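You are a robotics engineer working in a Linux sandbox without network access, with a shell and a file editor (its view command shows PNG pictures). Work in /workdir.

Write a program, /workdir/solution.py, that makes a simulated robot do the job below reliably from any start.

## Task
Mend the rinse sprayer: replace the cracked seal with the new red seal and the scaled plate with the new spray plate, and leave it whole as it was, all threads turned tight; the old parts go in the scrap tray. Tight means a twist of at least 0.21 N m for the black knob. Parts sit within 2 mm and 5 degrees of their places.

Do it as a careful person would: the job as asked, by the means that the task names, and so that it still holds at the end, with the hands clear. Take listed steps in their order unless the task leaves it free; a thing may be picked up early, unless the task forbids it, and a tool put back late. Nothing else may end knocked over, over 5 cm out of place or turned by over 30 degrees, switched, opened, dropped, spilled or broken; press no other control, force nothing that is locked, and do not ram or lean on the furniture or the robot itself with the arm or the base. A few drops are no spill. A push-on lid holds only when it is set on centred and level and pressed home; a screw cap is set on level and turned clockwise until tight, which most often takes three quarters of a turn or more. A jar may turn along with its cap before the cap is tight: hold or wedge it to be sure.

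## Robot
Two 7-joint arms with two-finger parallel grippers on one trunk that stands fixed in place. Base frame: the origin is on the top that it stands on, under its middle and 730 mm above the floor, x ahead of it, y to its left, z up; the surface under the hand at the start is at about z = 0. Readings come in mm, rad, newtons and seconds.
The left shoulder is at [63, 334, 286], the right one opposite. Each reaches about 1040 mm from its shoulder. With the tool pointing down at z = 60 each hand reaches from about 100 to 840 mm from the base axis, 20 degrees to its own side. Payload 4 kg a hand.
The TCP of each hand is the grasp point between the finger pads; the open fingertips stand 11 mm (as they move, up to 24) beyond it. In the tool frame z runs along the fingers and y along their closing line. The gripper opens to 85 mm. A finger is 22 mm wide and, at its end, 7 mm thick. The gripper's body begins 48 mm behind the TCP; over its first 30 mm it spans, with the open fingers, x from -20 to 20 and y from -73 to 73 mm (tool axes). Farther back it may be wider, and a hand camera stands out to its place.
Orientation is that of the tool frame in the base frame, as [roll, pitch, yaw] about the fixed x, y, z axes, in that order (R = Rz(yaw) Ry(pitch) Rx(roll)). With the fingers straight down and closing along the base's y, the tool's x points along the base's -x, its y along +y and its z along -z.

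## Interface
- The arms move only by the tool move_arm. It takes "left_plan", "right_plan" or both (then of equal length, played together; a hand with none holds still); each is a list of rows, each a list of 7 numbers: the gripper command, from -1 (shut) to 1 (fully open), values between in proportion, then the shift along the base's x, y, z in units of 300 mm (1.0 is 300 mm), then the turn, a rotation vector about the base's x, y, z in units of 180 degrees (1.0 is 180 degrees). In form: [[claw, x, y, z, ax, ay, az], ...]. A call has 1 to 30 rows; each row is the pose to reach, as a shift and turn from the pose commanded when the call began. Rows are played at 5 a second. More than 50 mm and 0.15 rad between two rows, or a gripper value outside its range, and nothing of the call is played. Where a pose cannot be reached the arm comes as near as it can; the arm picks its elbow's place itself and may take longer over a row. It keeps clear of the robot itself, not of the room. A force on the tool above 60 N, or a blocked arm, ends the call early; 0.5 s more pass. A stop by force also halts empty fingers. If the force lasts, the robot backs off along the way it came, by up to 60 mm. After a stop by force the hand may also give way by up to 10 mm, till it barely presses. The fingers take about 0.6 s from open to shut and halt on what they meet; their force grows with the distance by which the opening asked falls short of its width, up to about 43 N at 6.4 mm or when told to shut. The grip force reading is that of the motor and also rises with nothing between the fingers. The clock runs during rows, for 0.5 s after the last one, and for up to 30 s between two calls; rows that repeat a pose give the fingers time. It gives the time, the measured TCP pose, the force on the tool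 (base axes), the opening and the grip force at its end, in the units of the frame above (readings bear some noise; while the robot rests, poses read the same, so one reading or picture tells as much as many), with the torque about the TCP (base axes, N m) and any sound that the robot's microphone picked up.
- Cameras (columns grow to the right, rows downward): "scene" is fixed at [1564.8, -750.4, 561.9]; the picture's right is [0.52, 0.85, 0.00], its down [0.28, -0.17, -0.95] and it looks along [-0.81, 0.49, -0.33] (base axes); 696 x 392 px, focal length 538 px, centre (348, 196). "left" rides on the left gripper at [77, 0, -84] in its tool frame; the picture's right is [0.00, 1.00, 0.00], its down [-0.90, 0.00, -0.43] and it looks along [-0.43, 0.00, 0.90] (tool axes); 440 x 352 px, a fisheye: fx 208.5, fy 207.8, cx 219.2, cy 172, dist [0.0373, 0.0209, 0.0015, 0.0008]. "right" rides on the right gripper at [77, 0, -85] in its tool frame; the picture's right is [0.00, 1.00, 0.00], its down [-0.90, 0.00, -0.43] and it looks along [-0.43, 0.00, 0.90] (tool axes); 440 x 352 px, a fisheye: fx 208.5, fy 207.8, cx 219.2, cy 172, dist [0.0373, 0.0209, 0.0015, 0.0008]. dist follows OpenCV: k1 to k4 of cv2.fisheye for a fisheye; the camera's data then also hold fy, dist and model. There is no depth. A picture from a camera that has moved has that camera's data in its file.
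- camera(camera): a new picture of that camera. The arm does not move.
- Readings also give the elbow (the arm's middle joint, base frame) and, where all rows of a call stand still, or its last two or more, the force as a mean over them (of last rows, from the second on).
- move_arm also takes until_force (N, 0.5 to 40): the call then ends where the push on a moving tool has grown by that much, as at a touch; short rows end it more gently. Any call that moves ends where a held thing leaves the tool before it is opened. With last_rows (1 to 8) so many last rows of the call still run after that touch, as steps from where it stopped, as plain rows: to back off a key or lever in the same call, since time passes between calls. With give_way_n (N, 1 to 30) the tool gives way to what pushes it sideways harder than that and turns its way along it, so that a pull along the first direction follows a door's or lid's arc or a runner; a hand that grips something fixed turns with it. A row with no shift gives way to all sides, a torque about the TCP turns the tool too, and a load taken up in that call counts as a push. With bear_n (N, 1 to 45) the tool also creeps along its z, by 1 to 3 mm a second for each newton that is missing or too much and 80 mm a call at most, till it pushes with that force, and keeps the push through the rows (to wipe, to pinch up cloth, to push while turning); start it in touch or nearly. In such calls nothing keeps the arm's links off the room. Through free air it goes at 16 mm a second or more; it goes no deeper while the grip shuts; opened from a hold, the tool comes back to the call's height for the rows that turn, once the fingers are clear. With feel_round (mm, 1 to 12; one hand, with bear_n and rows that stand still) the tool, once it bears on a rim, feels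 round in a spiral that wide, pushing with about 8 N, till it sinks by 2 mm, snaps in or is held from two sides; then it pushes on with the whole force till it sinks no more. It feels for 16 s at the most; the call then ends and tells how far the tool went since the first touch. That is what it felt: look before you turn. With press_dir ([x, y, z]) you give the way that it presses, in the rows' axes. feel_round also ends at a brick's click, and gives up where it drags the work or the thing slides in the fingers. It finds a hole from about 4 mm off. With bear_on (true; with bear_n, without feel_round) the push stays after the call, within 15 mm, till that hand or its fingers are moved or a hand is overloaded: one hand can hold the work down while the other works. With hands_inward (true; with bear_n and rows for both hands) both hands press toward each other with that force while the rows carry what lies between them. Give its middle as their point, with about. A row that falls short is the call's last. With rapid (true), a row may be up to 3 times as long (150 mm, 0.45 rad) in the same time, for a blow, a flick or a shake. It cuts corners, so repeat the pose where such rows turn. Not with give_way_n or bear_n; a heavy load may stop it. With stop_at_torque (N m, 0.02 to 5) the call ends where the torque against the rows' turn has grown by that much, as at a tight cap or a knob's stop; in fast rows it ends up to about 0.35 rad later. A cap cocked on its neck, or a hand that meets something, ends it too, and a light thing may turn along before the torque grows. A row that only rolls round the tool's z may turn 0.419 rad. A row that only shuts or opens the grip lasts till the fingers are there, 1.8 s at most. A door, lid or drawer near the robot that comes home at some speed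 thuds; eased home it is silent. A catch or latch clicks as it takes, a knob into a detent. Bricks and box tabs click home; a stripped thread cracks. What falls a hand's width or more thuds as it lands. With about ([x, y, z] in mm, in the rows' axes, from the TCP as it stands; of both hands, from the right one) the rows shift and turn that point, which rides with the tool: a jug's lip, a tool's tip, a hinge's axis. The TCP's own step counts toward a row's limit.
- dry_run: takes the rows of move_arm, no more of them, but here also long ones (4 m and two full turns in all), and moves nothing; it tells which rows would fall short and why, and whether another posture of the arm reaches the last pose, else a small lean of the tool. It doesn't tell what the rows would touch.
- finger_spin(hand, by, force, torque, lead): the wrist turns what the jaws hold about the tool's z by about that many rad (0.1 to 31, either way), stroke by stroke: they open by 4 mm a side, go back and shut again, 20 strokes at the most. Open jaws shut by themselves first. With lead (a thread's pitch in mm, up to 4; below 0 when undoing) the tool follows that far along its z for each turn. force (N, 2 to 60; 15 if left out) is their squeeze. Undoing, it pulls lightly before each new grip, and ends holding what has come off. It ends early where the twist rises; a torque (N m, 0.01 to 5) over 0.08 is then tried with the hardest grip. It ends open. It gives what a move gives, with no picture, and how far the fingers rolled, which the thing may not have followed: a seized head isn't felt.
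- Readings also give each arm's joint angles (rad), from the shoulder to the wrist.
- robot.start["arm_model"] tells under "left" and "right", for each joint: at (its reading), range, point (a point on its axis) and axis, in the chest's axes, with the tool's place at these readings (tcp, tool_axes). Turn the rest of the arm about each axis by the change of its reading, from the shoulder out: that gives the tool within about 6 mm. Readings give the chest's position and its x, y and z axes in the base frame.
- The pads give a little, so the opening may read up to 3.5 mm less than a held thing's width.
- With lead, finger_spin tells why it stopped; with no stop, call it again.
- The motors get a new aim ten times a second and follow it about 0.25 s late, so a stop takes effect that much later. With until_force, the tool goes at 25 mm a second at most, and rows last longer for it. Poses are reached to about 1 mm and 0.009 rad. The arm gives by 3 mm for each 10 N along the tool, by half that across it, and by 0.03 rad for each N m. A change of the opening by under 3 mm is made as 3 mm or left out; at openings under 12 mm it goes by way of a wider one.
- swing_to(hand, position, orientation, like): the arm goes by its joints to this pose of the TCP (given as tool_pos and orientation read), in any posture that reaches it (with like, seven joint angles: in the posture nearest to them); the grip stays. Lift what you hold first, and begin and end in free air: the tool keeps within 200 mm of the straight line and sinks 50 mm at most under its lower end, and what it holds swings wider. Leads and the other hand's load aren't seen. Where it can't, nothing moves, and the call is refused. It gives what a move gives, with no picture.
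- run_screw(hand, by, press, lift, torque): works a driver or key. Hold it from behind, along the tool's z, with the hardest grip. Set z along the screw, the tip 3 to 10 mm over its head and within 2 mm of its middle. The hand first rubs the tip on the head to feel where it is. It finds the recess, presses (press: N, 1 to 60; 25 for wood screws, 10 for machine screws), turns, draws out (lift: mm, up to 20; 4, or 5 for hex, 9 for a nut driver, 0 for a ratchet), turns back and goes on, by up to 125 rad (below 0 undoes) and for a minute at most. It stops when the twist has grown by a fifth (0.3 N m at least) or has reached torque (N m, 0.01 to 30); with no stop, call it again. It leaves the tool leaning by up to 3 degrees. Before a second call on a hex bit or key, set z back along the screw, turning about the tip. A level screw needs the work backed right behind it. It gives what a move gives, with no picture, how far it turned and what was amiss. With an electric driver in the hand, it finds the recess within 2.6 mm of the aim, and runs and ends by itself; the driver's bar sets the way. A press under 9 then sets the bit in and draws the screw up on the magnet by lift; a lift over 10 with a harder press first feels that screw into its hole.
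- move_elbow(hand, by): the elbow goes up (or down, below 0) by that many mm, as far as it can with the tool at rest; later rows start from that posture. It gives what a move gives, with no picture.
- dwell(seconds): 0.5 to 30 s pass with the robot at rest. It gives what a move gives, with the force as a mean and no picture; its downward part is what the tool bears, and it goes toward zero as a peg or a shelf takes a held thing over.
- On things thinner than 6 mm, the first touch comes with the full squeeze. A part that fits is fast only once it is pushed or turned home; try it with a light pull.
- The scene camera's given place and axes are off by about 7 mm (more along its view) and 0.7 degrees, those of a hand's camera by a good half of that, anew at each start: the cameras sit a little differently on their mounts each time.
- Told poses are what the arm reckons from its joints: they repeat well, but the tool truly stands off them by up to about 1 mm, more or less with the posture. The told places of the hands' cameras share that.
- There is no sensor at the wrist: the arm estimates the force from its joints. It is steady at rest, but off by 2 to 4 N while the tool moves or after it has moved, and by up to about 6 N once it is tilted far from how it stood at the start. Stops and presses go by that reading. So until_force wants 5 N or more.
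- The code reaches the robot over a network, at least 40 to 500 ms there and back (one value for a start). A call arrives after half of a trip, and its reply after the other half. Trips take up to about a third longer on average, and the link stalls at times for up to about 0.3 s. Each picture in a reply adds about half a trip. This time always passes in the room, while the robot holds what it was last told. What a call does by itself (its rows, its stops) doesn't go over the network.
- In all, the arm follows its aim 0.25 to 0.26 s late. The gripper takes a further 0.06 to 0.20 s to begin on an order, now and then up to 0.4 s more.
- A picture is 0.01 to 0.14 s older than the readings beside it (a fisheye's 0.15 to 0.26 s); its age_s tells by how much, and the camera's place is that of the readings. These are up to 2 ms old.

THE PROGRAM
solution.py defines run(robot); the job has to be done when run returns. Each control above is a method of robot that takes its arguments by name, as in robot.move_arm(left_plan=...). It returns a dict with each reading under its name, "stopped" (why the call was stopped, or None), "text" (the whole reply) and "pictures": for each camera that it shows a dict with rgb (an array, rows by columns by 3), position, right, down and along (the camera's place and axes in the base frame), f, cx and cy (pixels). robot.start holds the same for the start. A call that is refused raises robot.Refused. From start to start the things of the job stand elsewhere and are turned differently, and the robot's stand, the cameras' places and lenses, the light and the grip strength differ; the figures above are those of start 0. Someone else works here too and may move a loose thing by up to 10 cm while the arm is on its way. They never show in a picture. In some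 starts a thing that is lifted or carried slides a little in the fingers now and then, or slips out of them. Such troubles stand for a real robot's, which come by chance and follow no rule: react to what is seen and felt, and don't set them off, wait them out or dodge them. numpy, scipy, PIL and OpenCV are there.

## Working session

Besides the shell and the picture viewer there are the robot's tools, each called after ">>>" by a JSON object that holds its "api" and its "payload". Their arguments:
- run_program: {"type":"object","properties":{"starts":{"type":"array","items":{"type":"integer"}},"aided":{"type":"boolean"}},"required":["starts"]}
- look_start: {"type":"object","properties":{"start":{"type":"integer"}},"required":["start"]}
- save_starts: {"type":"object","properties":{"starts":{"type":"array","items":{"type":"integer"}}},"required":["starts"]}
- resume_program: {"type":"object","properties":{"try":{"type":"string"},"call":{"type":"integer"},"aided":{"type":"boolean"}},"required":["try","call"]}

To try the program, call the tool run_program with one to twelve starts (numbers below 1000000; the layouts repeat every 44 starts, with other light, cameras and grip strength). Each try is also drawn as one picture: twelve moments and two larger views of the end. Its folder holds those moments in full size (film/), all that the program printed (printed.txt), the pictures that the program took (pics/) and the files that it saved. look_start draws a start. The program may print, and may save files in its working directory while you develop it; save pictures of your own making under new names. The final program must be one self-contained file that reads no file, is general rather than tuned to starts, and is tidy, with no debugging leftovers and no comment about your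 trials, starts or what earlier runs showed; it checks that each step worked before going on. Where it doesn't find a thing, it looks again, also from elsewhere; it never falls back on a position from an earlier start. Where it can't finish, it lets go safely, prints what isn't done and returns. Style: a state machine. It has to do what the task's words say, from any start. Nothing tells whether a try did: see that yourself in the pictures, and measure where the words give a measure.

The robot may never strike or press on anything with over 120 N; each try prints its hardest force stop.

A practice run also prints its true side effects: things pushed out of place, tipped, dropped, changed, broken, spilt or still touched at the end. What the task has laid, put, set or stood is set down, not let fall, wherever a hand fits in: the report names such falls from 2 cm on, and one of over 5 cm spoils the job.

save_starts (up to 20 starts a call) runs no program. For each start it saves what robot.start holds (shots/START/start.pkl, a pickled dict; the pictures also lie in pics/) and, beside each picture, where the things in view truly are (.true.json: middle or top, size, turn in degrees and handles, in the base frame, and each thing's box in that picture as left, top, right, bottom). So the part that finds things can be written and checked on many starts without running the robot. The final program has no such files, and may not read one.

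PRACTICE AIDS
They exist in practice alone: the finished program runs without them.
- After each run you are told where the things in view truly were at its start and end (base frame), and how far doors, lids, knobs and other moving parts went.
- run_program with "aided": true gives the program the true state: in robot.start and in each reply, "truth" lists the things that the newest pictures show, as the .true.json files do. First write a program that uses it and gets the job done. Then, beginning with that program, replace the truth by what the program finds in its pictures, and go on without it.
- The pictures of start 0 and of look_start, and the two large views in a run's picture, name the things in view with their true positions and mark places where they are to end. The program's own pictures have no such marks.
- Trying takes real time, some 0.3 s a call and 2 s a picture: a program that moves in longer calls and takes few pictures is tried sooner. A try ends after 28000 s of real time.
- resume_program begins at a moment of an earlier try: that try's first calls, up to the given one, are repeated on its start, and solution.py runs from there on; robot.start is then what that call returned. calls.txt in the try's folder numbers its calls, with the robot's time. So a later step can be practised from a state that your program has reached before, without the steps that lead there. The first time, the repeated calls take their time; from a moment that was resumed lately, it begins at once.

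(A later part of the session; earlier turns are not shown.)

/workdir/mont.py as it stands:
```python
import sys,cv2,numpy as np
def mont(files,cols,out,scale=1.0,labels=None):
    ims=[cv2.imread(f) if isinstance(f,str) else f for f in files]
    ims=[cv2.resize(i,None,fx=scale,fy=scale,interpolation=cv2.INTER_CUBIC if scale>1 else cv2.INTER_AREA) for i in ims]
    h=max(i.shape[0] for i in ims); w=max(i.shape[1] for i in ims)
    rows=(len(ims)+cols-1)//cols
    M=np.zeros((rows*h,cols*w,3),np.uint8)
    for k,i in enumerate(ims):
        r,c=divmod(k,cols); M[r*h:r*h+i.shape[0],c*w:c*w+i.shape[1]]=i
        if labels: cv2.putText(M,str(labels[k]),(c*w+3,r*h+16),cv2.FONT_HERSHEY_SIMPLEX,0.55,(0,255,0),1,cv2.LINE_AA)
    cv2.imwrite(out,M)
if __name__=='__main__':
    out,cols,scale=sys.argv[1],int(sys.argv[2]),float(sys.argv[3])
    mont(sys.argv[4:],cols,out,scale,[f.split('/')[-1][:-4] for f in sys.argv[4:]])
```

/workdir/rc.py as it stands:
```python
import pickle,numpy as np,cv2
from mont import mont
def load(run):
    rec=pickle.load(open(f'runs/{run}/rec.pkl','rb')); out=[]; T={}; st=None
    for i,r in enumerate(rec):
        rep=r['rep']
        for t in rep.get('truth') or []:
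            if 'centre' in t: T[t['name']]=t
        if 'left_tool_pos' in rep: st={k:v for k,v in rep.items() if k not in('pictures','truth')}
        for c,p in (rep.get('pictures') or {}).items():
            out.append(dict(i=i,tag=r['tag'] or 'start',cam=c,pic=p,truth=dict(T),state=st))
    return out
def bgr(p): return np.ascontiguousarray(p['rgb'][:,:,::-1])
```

```bash
cd /workdir && cat src/p5_job.py; cat spy.py; cat sub.py; cat lg.sh
```

```text
# ---------------------------------------------------------------- the job

State = Enum("State", "SURVEY CALIBRATE UNSCREW LIFT_OFF SEARCH FETCH SET_ASIDE SCRAP FIT ALIGN TIGHTEN INSPECT")

STEPS = [(State.SURVEY, None), (State.CALIBRATE, None),
         (State.UNSCREW, KNOB), (State.SET_ASIDE, KNOB), (State.SET_ASIDE, RING),
         (State.SCRAP, OLD_PLATE), (State.SCRAP, OLD_SEAL),
         (State.FIT, NEW_SEAL), (State.FIT, NEW_PLATE), (State.FIT, RING), (State.ALIGN, RING),
         (State.FIT, KNOB), (State.TIGHTEN, KNOB), (State.INSPECT, None)]
STATES_PER_STEP = 24


def describe(state, part):
    return state.name.lower().replace("_", " ") + (f": {part.name}" if part else "")


class Job:
    """The state machine. Each state is a method of the same name, which raises Trouble if its check fails."""

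    def __init__(self, robot):
        self.robot = robot
        self.arms = [Arm(robot, "left"), Arm(robot, "right")]
        self.workers = self.arms    # those whose cameras can be trusted
        self.arm = self.arms[0]     # the one at work
        self.bench = Bench()
        self.steps = list(STEPS)
        self.on_stud = {OLD_SEAL, OLD_PLATE, RING, KNOB}
        self.lost = {}              # part: the place where it was last known to be
        self.doubtful = set()       # parts that may not lie level, or may not sit true in the fingers
        self.held_level_at = 0.0
        self.ring_yaw = 0.0         # of its spokes, from the foot's

    def run(self):
        entered = 0
        while self.steps and entered < STATES_PER_STEP:
            step, part = self.steps[0]
            state = self.next_state(step, part)
            entered += 1
            print(describe(state, part))
            try:
                getattr(self, state.name.lower())(part)
            except (Trouble, self.robot.Refused) as trouble:
                print(f"  {trouble}")
                self.recover()
                continue
            if state is step:
                self.steps.pop(0)
                entered = 0
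        self.leave()

    def next_state(self, step, part):
        """The step itself, or the state that has to come before it."""
        if step not in (State.SET_ASIDE, State.SCRAP, State.FIT):
            return step
        if self.arm.part:
            return State.SET_ASIDE if step is State.FIT and part in self.doubtful else step
        if part in self.on_stud:
            return State.LIFT_OFF
        if part in self.lost:
            return State.SEARCH
        return step if step is State.SCRAP and self.bench.in_tray(part) else State.FETCH

    def recover(self):
        """Notes a part that is gone, and brings the hand up."""
        arm = self.arm
        try:
            if arm.part and not arm.holds():
                self.lose(arm.part, arm.pose.place)
            if not arm.part and self.steps[0][1]:
                arm.grip(max(arm.opening, self.steps[0][1].opening))
            arm.rise()
        except (Trouble, self.robot.Refused) as trouble:
            print(f"  {trouble}")

    def leave(self):
        """Sets down what is still held, takes the hands away and tells what is left undone."""
        for _ in range(3):
            try:
                if self.arm.part:
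                    self.set_aside(self.arm.part)
                self.arm.park()
                break
            except (Trouble, self.robot.Refused) as trouble:
                print(f"  {trouble}")
        print("Not done: " + "; ".join(describe(*step) for step in self.steps) if self.steps
              else "The sprayer is mended.")

    # ---- what the states share

    def lose(self, part, place):
        self.arm.part = None
        self.bench.lying.pop(part, None)
        self.lost[part] = place[:2]
        self.doubtful.add(part)

    def nearest(self, *places):
        """The arm that serves some places best; one that has to reach past the leaflet counts as farther."""
        return min(self.workers, key=lambda arm: max(arm.distance(place) for place in places)
                   + 90 * (self.bench.past_edge(arm.shoulder[:2]) > 0))

    def take_arm(self, *places):
        """Gives the work to the nearest arm, unless the one at work holds something."""
        arm = self.arm if self.arm.part else self.nearest(*places)
        if arm is not self.arm:
            self.arm.park()
            self.arm = arm
        return arm

    def look_at(self, name, locate, find):
        """Looks straight down on a thing, from elsewhere if it isn't seen, and again if it has been moved."""
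        for z, turn in ((SAFE, 0), (SAFE, 0), (300, 0.8), (SAFE, 0), (300, -0.8), (SAFE, 0)):
            place = locate()
            view = self.arm.look_down(place, z, turn)
            if find(view, place) and norm(locate() - place) < 15 and z == SAFE:
                return view
        raise Trouble(f"the {name} is not seen")

    def look_at_sprayer(self):
        bench = self.bench
        return self.look_at("sprayer", lambda: bench.foot.centre, lambda view, near: bench.find_foot(view, near, 130))

    def look_at_tray(self):
        bench = self.bench
        return self.look_at("tray", lambda: bench.tray.centre, lambda view, near: bench.find_tray(view, near, 130))

    def look_at_part(self, part):
        bench = self.bench
        try:
            return self.look_at(part.name, lambda: bench.lying[part][:2],
                                lambda view, near: bench.find_part(view, part, near, 130))
        except Trouble:
            self.lose(part, bench.lying[part])
            raise

    def ring_on_stud(self, view):
        """The direction of the spokes of the guard ring on its seat."""
        seat = self.bench.seat(RING)
        return spoke_yaw(view, at_height(fit_part(view, RING, seat).centre, seat[2]))

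    def pose_at_seat(self, part, spokes=0.0):
        """The pose that has a part on its seat; the ring is held between two spokes."""
        heading = self.arm.azimuth(self.bench.foot.centre)
        if part is RING:
            heading += wrap(spokes + QUARTER / 2 - heading, QUARTER)
        return holding_pose(part, self.bench.seat(part), heading)

    def reach_round(self, part, pose):
        """Lowers the open fingers round a part on the stud."""
        arm, bench = self.arm, self.bench
        arm.opening = part.opening
        arm.go_over(pose)
        arm.settle()
        if arm.feel(pose, force=8, pace=3):
            raise Trouble(f"the fingers met something above the {part.name}")
        arm.settle()
        foot = fit_box(view := arm.look(), -view.yellow, bench.foot, FOOT_TOP, 6, 9)
        if foot.support < 0.25 or norm(foot.centre - bench.foot.centre) > 4:
            raise Trouble("the sprayer has been moved")

    def close_on(self, part):
        self.arm.grip(part.squeeze)
        if not part.width[0] <= self.arm.read("grip_width") <= part.width[1]:
            raise Trouble(f"the fingers did not close on the {part.name}")

    def let_go(self, part):
        self.arm.part = None
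        self.arm.grip(part.release)

    def set_down(self, part, centres, costs):
        """Rests the held part at the best of some places, and sees it lie there."""
        arm = self.arm
        pose, centre = best_pose(self.bench, arm, part, centres, costs, self.held_level_at)
        arm.go_over(pose)
        arm.move(pose.raised(30))
        arm.check_hold()
        if arm.feel(pose.raised(10), force=6, pace=3):
            raise Trouble(f"something is in the way of the {part.name}")
        arm.feel(pose.raised(-8), force=6, pace=1.2)
        self.let_go(part)
        self.bench.lying[part] = centre
        self.doubtful.discard(part)

    # ---- the states

    def survey(self, _):
        """Finds the board, and on it the sprayer, the tray and the new parts."""
        bench, robot = self.bench, self.robot
        views = [View(picture) for picture in robot.start["pictures"].values()]
        for arm in self.arms:
            arm.unfold()
        if not bench.find_board(views):
            views.append(View(robot.camera(camera="scene")["pictures"]["scene"]))
            for arm in self.arms:
                views.append(arm.look_down(np.array([520, 100 * arm.sign]), 400))
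                arm.park()
            if not bench.find_board(views):
                raise Trouble("the board is not seen")
        bench.foot, bench.tray, bench.lying = None, None, {}
        for along in (0, -250, 250):
            place = bench.board.world((along, 0))
            arm = self.take_arm(place)
            view = arm.look_down(place, 350, wrap(bench.board.yaw + QUARTER - arm.azimuth(place), np.pi), behind=-50)
            if along == 0:
                bench.fit_board(view)
            if (bench.foot or bench.find_sprayer(view)) and (bench.tray or bench.find_tray(view, place, 700)):
                if all([part in bench.lying or bench.find_part(view, part, bench.board.centre, 480)
                        for part in (NEW_SEAL, NEW_PLATE)]):
                    return
        raise Trouble("the sprayer, the tray or a new part is not seen")

    def calibrate(self, _):
        """Learns how the camera of each arm that is needed sits on its hand, and how the guard ring stands."""
        bench = self.bench
        self.workers = self.arms
        ends = [bench.foot.centre, bench.tray.centre, *bench.lying.values()]
        needed = {self.nearest(bench.foot.centre, end) for end in ends}
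        for arm in sorted(needed, key=lambda arm: (arm is not self.arm, arm.side)):
            self.workers = [arm]
            self.take_arm(bench.foot.centre)
            self.look_at_sprayer()
            views = [arm.look_down(bench.foot.centre, z, turn, behind) for z, turn, behind in
                     ((195, 1.6, 0), (195, 0.6, -77), (310, 0, -60), (270, -0.6, 0), (195, -1.6, 0))]
            mount, misfit = find_mount(views, bench.foot)
            if misfit > 0.9:
                raise Trouble(f"the {arm.side} camera's pictures of the sprayer don't agree")
            arm.mount = mount
        self.workers = [arm for arm in self.arms if arm in needed]
        self.take_arm(bench.foot.centre)
        self.ring_yaw = self.ring_on_stud(self.look_at_sprayer()) - bench.foot.yaw

    def unscrew(self, knob):
        """Turns the knob until it is free, and lifts it off."""
        arm = self.take_arm(self.bench.foot.centre)
        self.look_at_sprayer()
        self.reach_round(knob, self.pose_at_seat(knob))
        for _ in range(4):
            arm.spin(-20)
            if arm.opening == knob.squeeze:
                self.lift(knob)
                return
        raise Trouble("the knob does not come off")

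    def lift(self, part):
        """Draws the gripped part off the stud."""
        arm = self.arm
        arm.part, self.held_level_at = part, 0.0
        self.on_stud.discard(part)
        if arm.feel(arm.aim.raised(SAFE - arm.aim.place[2]), force=14, pace=2.5):
            self.let_go(part)
            self.on_stud.add(part)
            raise Trouble(f"the {part.name} is caught on the stud")
        arm.check_hold()

    def lift_off(self, part):
        """Takes the uppermost part off the stud."""
        bench = self.bench
        self.take_arm(bench.foot.centre, *[bench.tray.centre] * (self.steps[0][0] is State.SCRAP))
        view = self.look_at_sprayer()
        if not view.shows(part, bench.seat(part)):
            self.on_stud.discard(part)
            self.lose(part, bench.foot.centre)
            raise Trouble(f"the {part.name} is not on the stud")
        self.reach_round(part, self.pose_at_seat(part, self.ring_on_stud(view) if part is RING else 0))
        self.close_on(part)
        self.lift(part)

    def search(self, part):
        """Looks for a lost part on the stud, round its last place and all along the board."""
        bench = self.bench
        self.take_arm(bench.foot.centre)
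        view = self.look_at_sprayer()
        if part is not KNOB and view.shows(part, bench.seat(part)):
            self.on_stud.add(part)
            del self.lost[part]
            return
        places = [self.lost[part]] + [bench.board.world((along, across)) for along, across in
                                      ((-100, 90), (-330, 0), (-100, -90), (100, -90), (330, 0), (100, 90))]
        for place in places:
            view = self.take_arm(place).look_down(place, 250)
            if bench.find_part(view, part, place, 300):
                del self.lost[part]
                return
        raise Trouble(f"the {part.name} is not found")

    def fetch(self, part):
        """Picks up a loose part."""
        bench = self.bench
        goal = bench.tray if self.steps[0][0] is State.SCRAP else bench.foot
        arm = self.take_arm(bench.lying[part], goal.centre)
        view = self.look_at_part(part)
        centre = bench.lying[part]
        sector = spoke_yaw(view, centre) + QUARTER / 2 if part is RING else None
        pose, _ = best_pose(bench, arm, part, centre[None], sector=sector)
        arm.opening = part.opening
        arm.go_over(pose)
        arm.move(pose.raised(30))
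        arm.settle()
        if arm.feel(pose, force=7, pace=2.5):
            raise Trouble(f"the fingers met something above the {part.name}")
        arm.settle()
        places = grid(centre, 50, 1)
        score = circles(arm.look(), places, centre[2] + part.height, part.radius)
        if norm(places.reshape(-1, 2)[score.argmax()] - centre[:2]) > 5:
            raise Trouble(f"the {part.name} is not between the fingers")
        self.close_on(part)
        arm.part, self.held_level_at = part, pose.lean
        del bench.lying[part]
        if pose.lean != 0:
            self.doubtful.add(part)
        arm.rise()
        arm.check_hold()

    def set_aside(self, part):
        """Sets the held part down on a free patch of the board, near the sprayer."""
        bench, arm = self.bench, self.arm
        self.look_at_sprayer()
        places = bench.board.world(grid((0, 0), 420, 30).reshape(-1, 2))
        room = bench.room(at_height(places, BOARD_TOP), BOARD_TOP, part) - part.radius
        margin = -bench.board.outside(places) - part.radius
        free = (room > 20) & (margin > 20) & (bench.tray.outside(places) > 0)
        costs = (0.04 * norm(places - bench.foot.centre) + 0.25 * np.maximum(65 - room, 0)
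                 + 0.2 * np.maximum(60 - margin, 0) + 0.01 * arm.distance(places))
        self.set_down(part, at_height(places[free], BOARD_TOP), costs[free])
        self.look_at_part(part)

    def scrap(self, part):
        """Sets an old part down in the tray, and sees it there."""
        bench = self.bench
        if self.arm.part:
            self.look_at_tray()
            slots = grid((0, 0), 54, 6).reshape(-1, 2)
            places = bench.tray.world(slots)
            room = bench.room(at_height(places, TRAY_FLOOR), TRAY_FLOOR, part) - part.radius
            free = (room > 4) & (bench.tray.outside(places) < 0)
            costs = 2 * np.maximum(10 - room, 0)
            if part is OLD_PLATE:
                costs -= np.abs(slots) @ (0.4, 0.9)  # a corner, which leaves room for the seal
            self.set_down(part, at_height(places[free], TRAY_FLOOR), costs[free])
        self.take_arm(bench.tray.centre)
        view = self.look_at_tray()
        if not bench.find_part(view, part, bench.tray.centre, 110):
            self.look_at_part(part)
        if not bench.in_tray(part):
            raise Trouble(f"the {part.name} is not in the tray")

    def fit(self, part):
        """Lowers the held part over the stud, on to its seat or, the knob, on to its thread."""
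        bench, arm = self.bench, self.arm
        self.look_at_sprayer()
        seated = self.pose_at_seat(part, bench.foot.yaw + self.ring_yaw).raised(THREAD * (part is KNOB))
        arm.go_over(seated)
        arm.move(seated.raised(STUD_TOP + 8 - part.seat - THREAD * (part is KNOB)))
        arm.settle()
        arm.check_hold()
        for _ in range(3):
            arm.feel(arm.aim.raised(seated.place[2] - 5 - arm.aim.place[2]), force=6, pace=1.5)
            if arm.pose.place[2] < seated.place[2] + 5:
                break
            arm.feel_round(*((6, 3) if part is RING else (10, 4)))
        if arm.pose.place[2] > seated.place[2] + 5:
            self.doubtful.add(part)
            raise Trouble(f"the {part.name} does not go on the stud")
        if part in (NEW_SEAL, NEW_PLATE):
            arm.feel(arm.aim.raised(-8), force=18, pace=1)
        self.let_go(part)
        self.on_stud.add(part)
        if part is not KNOB and not self.look_at_sprayer().shows(part, bench.seat(part)):
            self.on_stud.discard(part)
            self.lose(part, bench.foot.centre)
            raise Trouble(f"the {part.name} is not on the stud")

    def align(self, ring):
        """Turns the guard ring on its seat until its spokes stand as they did."""
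        bench, arm = self.bench, self.arm
        spokes = self.ring_on_stud(self.look_at_sprayer())
        error = wrap(bench.foot.yaw + self.ring_yaw - spokes, QUARTER)
        if abs(error) > np.radians(2):
            pose = self.pose_at_seat(ring, spokes)
            self.reach_round(ring, pose)
            self.close_on(ring)
            arm.move(holding_pose(ring, bench.seat(ring), pose.heading + error))
            raise Trouble(f"the ring was {np.degrees(abs(error)):.1f} degrees off, and has been turned")

    def tighten(self, knob):
        """Screws the knob down until the twist holds twice over."""
        arm = self.arm
        if arm.pose.place[2] > SAFE - 15:
            self.look_at_sprayer()
            self.reach_round(knob, self.pose_at_seat(knob).raised(THREAD / 2))
        for _ in range(8):
            if arm.spin(20, torque=TIGHT) < 0.5 and arm.reply["stopped"]:
                return
        raise Trouble("the knob does not get tight")

    def inspect(self, _):
        """Sees that the sprayer is whole and the old parts are still in the tray."""
        bench = self.bench
        view = self.look_at_sprayer()
        error = wrap(bench.foot.yaw + self.ring_yaw - self.ring_on_stud(view), QUARTER)
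        print(f"  the guard ring stands {np.degrees(abs(error)):.1f} degrees from how it stood")


def run(robot):
    Job(robot).run()


# ---- development wrapper: records every call, picture and truth ----
import builtins as _b, pickle as _pk, time as _tm, traceback as _tb
_LOG=open('log.txt','w')
class _Spy:
    def __init__(s,r):
        s._r=r; s.Refused=r.Refused; s.rec=[]; s.start=s._note('start',{},r.start)
    def _note(s,name,kw,rep):
        s.rec.append(dict(name=name,kw={k:v for k,v in kw.items()},rep={k:v for k,v in rep.items() if k!='text' or name in('finger_spin','swing_to')},tag=TAG[0]))
        return rep
    def __getattr__(s,n):
        f=getattr(s._r,n)
        return lambda **kw: s._note(n,kw,f(**kw))
TAG=['']; _SPY=[None]
def print(*a):
    t=[r['rep']['t'] for r in _SPY[0].rec if 't' in r['rep']][-1]
    if not str(a[0]).startswith(' '): TAG[0]=str(a[0])
    _b.print(f'[{len(_SPY[0].rec)-1} {t:.0f}s]',*a,file=_LOG,flush=True)
_run=run; _init=Job.__init__; _JOB=[None]
def _init2(s,r): _init(s,r); _JOB[0]=s
Job.__init__=_init2
def run(robot):
    _SPY[0]=sp=_Spy(robot)
    try: _run(sp)
    except Exception:
        print(_tb.format_exc()); raise
    finally:
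        sp.rec[0]['mounts']={a.side:a.mount for a in _JOB[0].arms}
        _pk.dump(sp.rec,open('rec.pkl','wb'))
        _b.print(open('log.txt').read().strip().split('\n')[-1][:200])
def sub(f,a,b):
    f='/workdir/src/'+{'1':'p1_head','2':'p2_view','3':'p3_bench','4':'p4_arm','5':'p5_job'}[str(f)]+'.py'
    s=open(f).read(); assert s.count(a)==1,(f,a,s.count(a)); open(f,'w').write(s.replace(a,b))
#!/bin/bash
# lg.sh run [head]
sed 's/blue guard ring/ring/g; s/black knob/knob/g; s/the //g' runs/$1/log.txt | cut -c1-110 | head -${2:-60} | tr '\n' ' ' | sed 's/  */ /g'; echo
```

```bash
cd /workdir && cat rr.py; for s in 45 47 48 77; do echo "== $s"; ./lg.sh 013_start$s 45; done; nproc; free -g | head -2
```

```text
import pickle,sys,numpy as np,cv2
from mont import mont
_C={}
def R(run):
    if run not in _C: _C.clear(); _C[run]=pickle.load(open(f'/workdir/runs/{run}/rec.pkl','rb'))
    return _C[run]
def side(r):
    kw=r['kw']; return kw.get('hand') or kw.get('camera') or ('left' if 'left_plan' in kw else 'right')
def line(run,i,names=()):
    r=R(run)[i]; rep=r['rep']; h=side(r); o=f"{i} {r['name'][:6]}"
    if h+'_tool_pos' in rep:
        g=lambda k:rep[h+'_'+k]
        o+=f" {h[0]} n{len(r['kw'].get(h+'_plan',[]))} {''.join(f'{k[:5]}={v} ' for k,v in r['kw'].items() if 'plan' not in k and k not in('hand','position','orientation','like','lead','force'))}t{rep['t']:.0f} p{g('tool_pos')} F{g('wrist_force')} w{g('grip_width')} g{g('gripper_force')} {(rep['stopped'] or '').replace('stopped in row','row')[:60]}"
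        if 'fingers rolled' in rep: o+=f" rolled {rep['fingers rolled']}/{rep['strokes']}"
        if rep.get('heard'): o+=' HEARD '+str(rep['heard'])[:50]
    for t in rep.get('truth') or []:
        if 'centre' in t and any(n in t['name'] for n in names): o+=f" |{t['name'].split()[-1][:4]}{t['centre']} y{t['yaw']} t{t['tilt']}"
    return o.replace(', ',',').replace('.0,',',').replace('.0]',']')
def pics(items,cols=4,scale=1.0,out='v/a.png'):
    ims=[];lab=[]
    for run,i in items:
        rec=R(run)
        while rec[i]['name']!='camera': i-=1
        ims.append(np.ascontiguousarray(list(rec[i]['rep']['pictures'].values())[0]['rgb'][:,:,::-1])); lab.append(f"{run[-4:].lstrip('start')} {i} {rec[i]['tag'][:22]}")
    mont(ims,cols,out,scale,lab)
if __name__=='__main__':
    run=sys.argv[1]
    if run=='pics': pics([(a.split(':')[0],int(i)) for a in sys.argv[3:] for i in a.split(':')[1].split(',')],int(sys.argv[2]))
    else:
        for i in range(int(sys.argv[2]),min(int(sys.argv[3])+1,len(R(run)))): print(line(run,i,sys.argv[4:]))
== 45
[0 0s] survey [6 24s] calibrate [20 50s] unscrew: knob [31 278s] set aside: knob [43 301s] lift off: ring [52 316s] set aside: ring [63 334s] lift off: scaled plate [71 350s] scrap: scaled plate [84 370s] lift off: cracked seal [93 389s] scrap: cracked seal [104 408s] fetch: red seal [115 423s] fit: red seal [129 448s] fetch: spray plate [137 458s] spray plate is not between fingers [140 463s] fetch: spray plate [146 470s] spray plate is not between fingers [149 475s] fetch: spray plate [156 484s] spray plate is not between fingers [159 488s] fetch: spray plate [166 496s] spray plate is not between fingers [169 501s] fetch: spray plate [176 509s] spray plate is not between fingers [179 514s] fetch: spray plate [187 523s] spray plate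 is not between fingers [190 528s] fetch: spray plate [198 538s] spray plate is not between fingers [201 542s] fetch: spray plate [207 550s] spray plate is not between fingers [210 554s] fetch: spray plate [217 562s] spray plate is not between fingers [220 567s] fetch: spray plate [228 576s] spray plate is not between fingers [231 581s] fetch: spray plate [239 590s] spray plate is not between fingers [242 595s] fetch: spray plate [249 604s] spray plate is not between fingers [252 608s] fetch: spray plate [259 616s] spray plate is not between fingers [262 621s] fetch: spray plate [269 629s] spray plate is not between fingers [272 634s] fetch: spray plate [279 642s] spray plate is not between fingers [282 647s] fetch: spray plate [290 656s] spray plate is not between fingers [293 661s] fetch: spray plate 
== 47
[0 0s] survey [6 23s] calibrate [35 81s] unscrew: knob [45 314s] set aside: knob [57 340s] lift off: ring [66 356s] set aside: ring [77 375s] lift off: scaled plate [84 392s] scrap: scaled plate [85 394s] scaled plate is not in fingers [86 395s] search: scaled plate [90 399s] fetch: scaled plate [102 415s] scaled plate is not seen [103 417s] search: scaled plate [125 456s] fetch: scaled plate [139 479s] scaled plate is not seen [140 480s] search: scaled plate [162 520s] fetch: scaled plate [176 542s] scaled plate is not seen [177 544s] search: scaled plate [199 584s] fetch: scaled plate [213 606s] scaled plate is not seen [214 607s] search: scaled plate [236 647s] fetch: scaled plate [250 669s] scaled plate is not seen [251 671s] search: scaled plate [273 711s] fetch: scaled plate [287 733s] scaled plate is not seen [288 735s] search: scaled plate [310 774s] fetch: scaled plate [324 797s] scaled plate is not seen [325 798s] search: scaled plate [347 838s] fetch: scaled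 plate [361 860s] scaled plate is not seen [362 862s] search: scaled plate [384 902s] fetch: scaled plate [398 924s] scaled plate is not seen [399 926s] search: scaled plate [421 966s] fetch: scaled plate [435 989s] scaled plate is not seen [436 990s] search: scaled plate [458 1030s] fetch: scaled plate [472 1053s] scaled plate is not seen [475 1060s] Not done: scrap: scaled plate; scrap: cracked seal; fit: red seal; fit: spray plate; fit: ring; al 
== 48
[0 0s] survey [6 22s] calibrate [35 75s] unscrew: knob [46 304s] set aside: knob [58 327s] lift off: ring [67 342s] ring is caught on stud [68 343s] lift off: ring [77 358s] ring is caught on stud [78 359s] lift off: ring [86 373s] set aside: ring [97 390s] lift off: scaled plate [105 406s] scrap: scaled plate [116 429s] lift off: cracked seal [124 447s] scrap: cracked seal [135 472s] fetch: red seal [141 482s] red seal is not between fingers [144 486s] fetch: red seal [155 499s] set aside: red seal [160 508s] red seal is not in fingers [164 512s] search: red seal [170 522s] fetch: red seal [182 537s] set aside: red seal [194 554s] fetch: red seal [206 569s] fit: red seal [220 592s] fetch: spray plate [228 602s] spray plate is not between fingers [231 606s] fetch: spray plate [239 616s] spray plate is not between fingers [242 620s] fetch: spray plate [250 629s] spray plate is not between fingers [253 633s] fetch: spray plate [259 640s] spray plate is not between fingers [262 644s] fetch: spray plate [269 653s] spray plate is not between fingers [272 657s] fetch: spray plate [279 666s] spray plate is not between fingers [282 670s] fetch: spray plate [289 678s] spray plate is not between fingers [292 682s] fetch: spray plate [300 692s] spray plate is not between fingers [303 696s] fetch: spray plate [309 703s] spray plate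 is not between fingers [312 707s] fetch: spray plate [318 715s] spray plate is not between fingers [321 719s] fetch: spray plate 
== 77
[0 0s] survey [6 24s] calibrate [20 49s] unscrew: knob [31 282s] set aside: knob [43 306s] lift off: ring [52 321s] ring is caught on stud [53 322s] lift off: ring [63 338s] ring is caught on stud [64 339s] lift off: ring [73 354s] set aside: ring [84 372s] lift off: scaled plate [92 388s] scrap: scaled plate [103 411s] lift off: cracked seal [112 430s] scrap: cracked seal [123 449s] fetch: red seal [135 466s] set aside: red seal [140 474s] red seal is not in fingers [144 479s] search: red seal [148 482s] fetch: red seal [158 495s] set aside: red seal [170 512s] fetch: red seal [182 527s] fit: red seal [195 549s] fetch: spray plate [203 559s] spray plate is not between fingers [206 563s] fetch: spray plate [214 573s] spray plate is not between fingers [217 577s] fetch: spray plate [224 585s] spray plate is not between fingers [227 589s] fetch: spray plate [234 598s] spray plate is not between fingers [237 602s] fetch: spray plate [245 611s] spray plate is not between fingers [248 615s] fetch: spray plate [256 625s] spray plate is not between fingers [259 629s] fetch: spray plate [266 637s] spray plate is not between fingers [269 642s] fetch: spray plate [277 651s] spray plate is not between fingers [280 655s] fetch: spray plate [287 663s] spray plate is not between fingers [290 668s] fetch: spray plate [296 675s] spray plate is not between fingers [299 679s] fetch: spray plate [306 688s] spray plate is not between fingers [309 692s] fetch: spray plate 
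2
               total        used        free      shared  buff/cache   available
Mem:               3           0           3           0           0           3
```

```bash
cd /workdir && cat t_b.py t_col.py; ls runs; ls runs/013_start45; cat shots/0/pics/*scene*.true.json | head -c 5000
```

```text
import sys,time,pickle,json,collections
exec(''.join(open(f'src/{f}.py').read() for f in('p1_head','p2_view','p3_bench')))
from rc import load
np.set_printoptions(precision=1,suppress=True,linewidth=200,floatmode='fixed',sign='+')
M=pickle.load(open('mounts.pkl','rb'))
N={p.name:p for p in(KNOB,RING,OLD_PLATE,OLD_SEAL,NEW_SEAL,NEW_PLATE)}
def xy(T,n): return np.array(T[n]['centre'][:2])
if __name__=='__main__':
  E=collections.defaultdict(list)
  for st in M:
    S=load(f'011_start{st}'); b=Bench(); t0=time.time()
    hi=[s for s in S if s['tag']=='high'][0]; T=S[-1]['truth']; T0=hi['truth']
    v=View(hi['pic'])
    b.find_board([View(s['pic']) for s in S[:3]]); b.fit_board(v)
    yaw=np.radians(T['scrap tray']['yaw']); c=xy(T,'scrap tray')+300*unit(yaw)
    o=[st,'board',b.board.centre-c,'%.1f'%np.degrees(wrap(b.board.yaw-yaw,np.pi)),'leaf %.0f'%b.past_edge(xy(T,'sprayer leaflet'))]
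    ok=b.find_sprayer(v); o+=['spr',b.foot.centre-xy(T0,'rinse sprayer')] if ok else ['NOSPR']
    cal=[View(s['pic']) for s in S if s['tag'] in('high','cal')]
    m,e=find_mount(cal,b.foot); o+=['cal %.2f'%e,'%.1f'%norm(m[:3]-M[st][:3])]
    v=View(hi['pic'],m)
    ok=b.find_tray(v,b.board.centre,460); o+=['tray',b.tray.centre-xy(T,'scrap tray')] if ok else ['NOTRAY']
    b.tray=Box(xy(T,'scrap tray'),yaw,TRAY_SIZE)
    for p in(NEW_SEAL,NEW_PLATE):
        q=b.find_part(v,p,b.board.centre,480); o+=[p.name[:3],b.lying[p][:2]-xy(T0,p.name) if q else None]
    print(*o,'%.1fs'%(time.time()-t0))
    for s in S:
        tag=s['tag']; T=s['truth']
        if tag.startswith(('far','top','done','beside')): v=View(s['pic'],m)
        if tag.startswith('far'):
            p=N[tag[4:]]; b.lying={}; ok=b.find_part(v,p,xy(T,p.name)+20,130); E['far '+p.name].append(norm(b.lying[p][:2]-xy(T,p.name)) if ok else 99)
        if tag.startswith(('top','done','beside')):
            ok=b.find_foot(v,b.foot.centre,130); E['foot '+tag[:3]].append(norm(b.foot.centre-xy(T,'rinse sprayer')) if ok else 99)
        if tag in('top blue guard ring','done blue guard ring','far blue guard ring'):
            c=b.lying[RING] if tag[0]=='f' else at_height(fit_part(v,RING,b.seat(RING)).centre,135)
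            E['spoke '+tag[:3]].append(abs(np.degrees(wrap(spoke_yaw(v,c)-np.radians(T['blue guard ring']['yaw']),QUARTER))))
        if tag.startswith(('top','done')): E['shows '+tag].append(''.join(k for k,p in zip('KRpsSP',N.values()) if v.shows(p,b.seat(p))))
  for k,a in E.items(): print(k,dict(collections.Counter(a)) if k.startswith('shows') else np.sort(a)[[len(a)//2,-3,-2,-1]])
from t_b import *
import collections
D=collections.defaultdict(list)
def fresh(run):
    rec=pickle.load(open(f'runs/{run}/rec.pkl','rb'))
    for i,r in enumerate(rec):
        if r['name']=='camera' and r['kw']['camera']!='scene':
            c=r['kw']['camera']; st=[q['rep'] for q in rec[:i] if 'left_tool_pos' in q['rep']][-1]
            yield i,r['tag'],r['rep']['pictures'][c],{t['name']:t for t in r['rep'].get('truth') or [] if 'centre' in t},st,c
if __name__=='__main__':
  for st in M:
    for i,tag,pic,T,s,h in fresh(f'011_start{st}'):
        v=View(pic,M[st]); tcp=np.array(s[h+'_tool_pos'])
        yl=v.is_yellow*v.free>0.9; ref=np.median(v.rgb[yl][:,1]) if yl.sum()>500 else np.nan
        for n,t in T.items():
            if n not in N or t['tilt']>10: continue
            p=N[n]; c=np.array(t['centre']); top=c[2]+p.height/2
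            held=norm(c-tcp)<40 and s[h+'_gripper_force']>0.9
            if held: where='held'
            elif c[2]>100:
                if not tag.startswith(('top','done')) or max(q['centre'][2] for m,q in T.items() if m in N and norm(np.array(q['centre'][:2])-c[:2])<5)>c[2]: continue
                where='stud'
            else: where=('near' if v.place[2]<200 else 'far')+('T' if c[2]-p.height/2>10.5 else '')
            r=np.linspace(*((3,10) if p is KNOB else (24.5,28) if p is RING else (19,24)),4)
            ang=np.linspace(0,6.283,36)
            if held: ang=bearing(v.place[:2]-c[:2])+np.linspace(-1,1,20)
            pts=at_height(c[:2]+r[:,None,None]*unit(ang),top)
            if not held and (v.sample(v.free,pts).mean()<0.99 or norm(v.place[:2]-c[:2])>0.8*(v.place[2]-top)): continue
            if where.startswith(('far','near')) and 'rinse sprayer' in T:
                b=Bench(); b.foot=Box(xy(T,'rinse sprayer'),np.radians(T['rinse sprayer']['yaw']),FOOT_SIZE)
                if b.hidden(v,pts[...,:2],top).any(): continue
            g=np.median(v.sample(v.rgb,pts)[...,1])
            D[n,where].append([np.median(v.sample(m,pts)) for m in(v.yellow,v.red,v.blue)]+[g/ref,g/255])
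  for k in sorted(D):
    a=np.array(D[k]); print(f'{k[0][-11:]:11} {k[1]:5} {len(a):3}',' | '.join(f'{n} '+' '.join('%.2f'%x for x in np.nanpercentile(a[:,j],[0,50,100])) for j,n in enumerate(['yel','red','blu','G/b','G'])))
004_start2
005_start2
006_start15
006_start3
007_start13
007_start2
007_start3
007_start33
007_start39
007_start7
008_start13
008_start15
008_start2
008_start3
009_start7
010_start7
011_start45
011_start48
011_start49
011_start50
011_start52
011_start54
011_start56
011_start58
011_start64
011_start69
011_start73
011_start77
012_start45
012_start49
012_start69
012_start77
013_start45
013_start47
013_start48
013_start77
calls.txt
film
film.png
log.txt
pics
printed.txt
rec.pkl
solution.py
{"time_s": 0.0, "things": [{"name": "rinse sprayer", "centre": [655.0, -242.0, 85.0], "size": [150.0, 120.0, 153.0], "yaw": -11.0, "tilt": 0, "foot_top_z": [8.0, 161.0], "box": [290, 235, 366, 301]}, {"name": "red seal", "centre": [854.0, -109.0, 13.0], "size": [50.0, 50.0, 10.0], "yaw": 71.0, "tilt": 0, "foot_top_z": [8.0, 18.0], "box": [422, 294, 449, 312]}, {"name": "spray plate", "centre": [688.0, -120.0, 14.0], "size": [50.0, 50.0, 12.0], "yaw": -89.0, "tilt": 0, "foot_top_z": [8.0, 20.0], "box": [370, 263, 394, 279]}, {"name": "blue guard ring", "centre": [655.0, -242.0, 141.0], "size": [58.0, 58.0, 12.0], "yaw": -11.0, "tilt": 0, "foot_top_z": [135.0, 147.0], "box": [312, 217, 340, 232]}, {"name": "black knob", "centre": [655.0, -242.0, 152.0], "size": [28.0, 28.0, 25.0], "yaw": -11.0, "tilt": 0, "foot_top_z": [140.0, 165.0], "box": [319, 211, 333, 225]}, {"name": "cracked seal", "centre": [655.0, -242.0, 118.0], "size": [50.0, 50.0, 10.0], "yaw": -11.0, "tilt": 0, "foot_top_z": [113.0, 123.0], "box": [313, 232, 338, 241]}, {"name": "scaled plate", "centre": [655.0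, -242.0, 129.0], "size": [50.0, 50.0, 12.0], "yaw": -11.0, "tilt": 0, "foot_top_z": [123.0, 135.0], "box": [313, 222, 338, 237]}, {"name": "scrap tray", "top": [310.0, -200.0, 12.0], "size": [164.0, 124.0], "yaw": 0.0}, {"name": "sprayer leaflet", "centre": [576.0, 146.0, 133.0], "size": [420.0, 193.0, 265.0], "yaw": 16.0, "tilt": 0, "foot_top_z": [0.0, 265.0], "box": [356, 121, 537, 271]}, {"name": "scrap tray", "centre": [310.0, -200.0, 21.0], "size": [170.0, 130.0, 25.0], "yaw": 0.0, "tilt": 0, "foot_top_z": [8.0, 33.0], "box": [244, 204, 312, 240]}]}
```

View /workdir/start0/pics/000_scene.png

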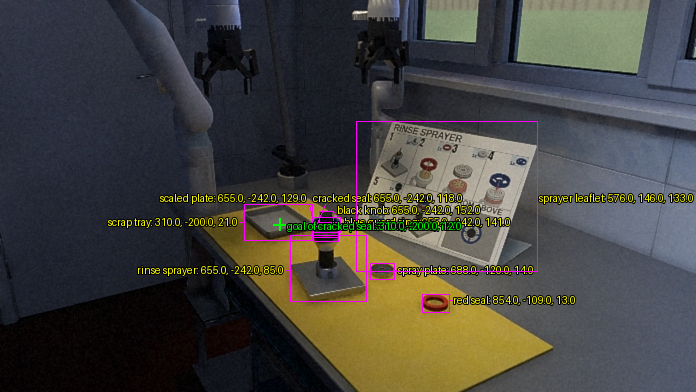

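```bash
cd /workdir && python3 rr.py 013_start45 104 137 "red seal" "spray plate" | cut -c1-220; python3 rr.py pics 3 013_start45:22,45,65,107,117,135
```

```text
104 camera |seal[588,109,13] y-179.0 t0 |plat[429,148,14] y47.0 t0
105 move_a l n12 t411 p[518.8,134.5,205.8] F[0.7,-0.4,1.5] w58.4 g0.0  |seal[588,109,13] y-179.0 t0 |plat[429,148,14] y47.0 t0
106 camera |seal[588,109,13] y-179.0 t0 |plat[429,148,14] y47.0 t0
107 move_a l n4 t412 p[588.1,109.4,205.4] F[-1.4,-0.7,0.8] w64.4 g0.1  |seal[588,109,13] y-179.0 t0 |plat[429,148,14] y47.0 t0
108 move_a l n6 t414 p[587.8,109.3,61.3] F[0.1,-2,2.9] w64.4 g0.0  |seal[588,109,13] y-179.0 t0 |plat[429,148,14] y47.0 t0
109 move_a l n12 until=7 t417 p[587.7,109,31.9] F[-1.4,0.1,0.8] w64.4 g0.1  |seal[588,109,13] y-179.0 t0 |plat[429,148,14] y47.0 t0
110 move_a l n2 t418 p[588.4,109.2,31.1] F[-1.4,-0.5,1.8] w64.4 g0.0  |seal[588,109,13] y-179.0 t0 |plat[429,148,14] y47.0 t0
111 camera |seal[588,109,13] y-179.0 t0 |plat[429,148,14] y47.0 t0
112 move_a l n2 t420 p[588.4,109.1,31.9] F[-0.7,-0.3,4.1] w45.3 g2.4  |seal[588,109,13] y-179.0 t0 |plat[429,148,14] y47.0 t0
113 move_a l n3 t421 p[588,109.4,66.4] F[-0.9,-0.8,1] w44.9 g2.6  |seal[588,109,48] y-179.0 t0 |plat[429,148,14] y47.0 t0
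114 move_a l n8 t423 p[588.1,109.7,205.3] F[-0.7,-0.9,0.1] w45.3 g2.0  |seal[588,109,186] y-179.0 t0 |plat[429,148,14] y47.0 t0
115 camera |seal[588,109,186] y-179.0 t0 |plat[429,148,14] y47.0 t0
116 move_a l n10 t426 p[552.5,276.6,205.2] F[-1,-1.7,0.6] w44.9 g2.2  |seal[552,276,186] y-154.0 t0 |plat[429,148,14] y47.0 t0
117 camera |seal[552,277,186] y-154.0 t0 |plat[429,148,14] y47.0 t0
118 move_a l n5 t428 p[629,268.1,204.7] F[-2,-1.5,1.2] w44.9 g1.3  |seal[629,268,186] y-154.0 t0 |plat[429,148,14] y47.0 t0
119 move_a l n3 t429 p[629.5,268.2,192] F[-0.3,-1.3,1.3] w45.3 g2.0  |seal[629,268,173] y-154.0 t0 |plat[429,148,14] y47.0 t0
120 move_a l n2 t430 p[628.6,268.2,192] F[0.3,-1.2,1.1] w44.9 g2.0  |seal[628,268,173] y-154.0 t0 |plat[429,148,14] y47.0 t0
121 camera |seal[628,268,173] y-154.0 t0 |plat[429,148,14] y47.0 t0
122 move_a l n30 until=6 t437 p[629.1,267.6,147.5] F[-1.1,0.1,0.9] w50.8 g23.5  |seal[629,268,129] y-154.0 t0 |plat[429,148,14] y47.0 t0
123 move_a l n11 until=6 t440 p[629.3,267.6,136.1] F[-1.6,0,1.4] w50.8 g23.4 row 11 (left hand): the force on the tool changed by as much |seal[629,267,118] y-154.0 t0 |plat[429,148,14] y47.0 t0
124 move_a l n8 until=18 t442 p[629.4,267.5,136] F[-6.2,0.6,14] w50.8 g23.5  |seal[629,267,118] y-154.0 t0 |plat[429,148,14] y47.0 t0
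125 move_a l n2 t444 p[629,267.6,127.9] F[-1,-0.4,1.4] w58.0 g0.1  |seal[629,267,118] y-154.0 t0 |plat[429,148,14] y47.0 t0
126 move_a l n3 t445 p[629.3,267.5,163.6] F[-0.8,-1.5,0.5] w58.0 g0.1  |seal[629,267,118] y-154.0 t0 |plat[429,148,14] y47.0 t0
127 move_a l n3 t446 p[628.5,267.5,205.4] F[-0.7,-1.6,0.8] w58.0 g0.1  |seal[629,267,118] y-154.0 t0 |plat[429,148,14] y47.0 t0
128 move_a l n4 t448 p[552.4,276,205.2] F[-0.2,-0.9,0.1] w58.0 g0.1  |seal[629,267,118] y-154.0 t0 |plat[429,148,14] y47.0 t0
129 camera |seal[629,267,118] y-154.0 t0 |plat[429,148,14] y47.0 t0
130 move_a l n9 t450 p[358.5,178.9,204.8] F[-0.1,-0.5,0.1] w58.0 g0.0  |seal[629,267,118] y-154.0 t0 |plat[429,148,14] y47.0 t0
131 camera |seal[629,267,118] y-154.0 t0 |plat[429,148,14] y47.0 t0
132 move_a l n4 t452 p[429.7,148,205.5] F[-1.6,-1.7,1.1] w63.9 g0.0  |seal[629,267,118] y-154.0 t0 |plat[429,148,14] y47.0 t0
133 move_a l n6 t454 p[429,148.1,61.1] F[0.3,-0.5,1.2] w63.9 g0.0  |seal[629,267,118] y-154.0 t0 |plat[429,148,14] y47.0 t0
134 move_a l n2 t454 p[429.1,148.2,61.4] F[0.2,-0.5,1.3] w63.9 g0.3  |seal[629,267,118] y-154.0 t0 |plat[429,148,14] y47.0 t0
135 move_a l n12 until=7 t458 p[428.6,149,31.4] F[-1.1,-1.7,2.1] w63.9 g0.0  |seal[629,267,118] y-154.0 t0 |plat[429,148,14] y47.0 t0
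136 move_a l n2 t458 p[429.1,148,31.5] F[-1.2,-1.5,1.7] w63.9 g0.0  |seal[629,267,118] y-154.0 t0 |plat[429,148,14] y47.0 t0
137 camera |seal[629,267,118] y-154.0 t0 |plat[429,148,14] y47.0 t0
```

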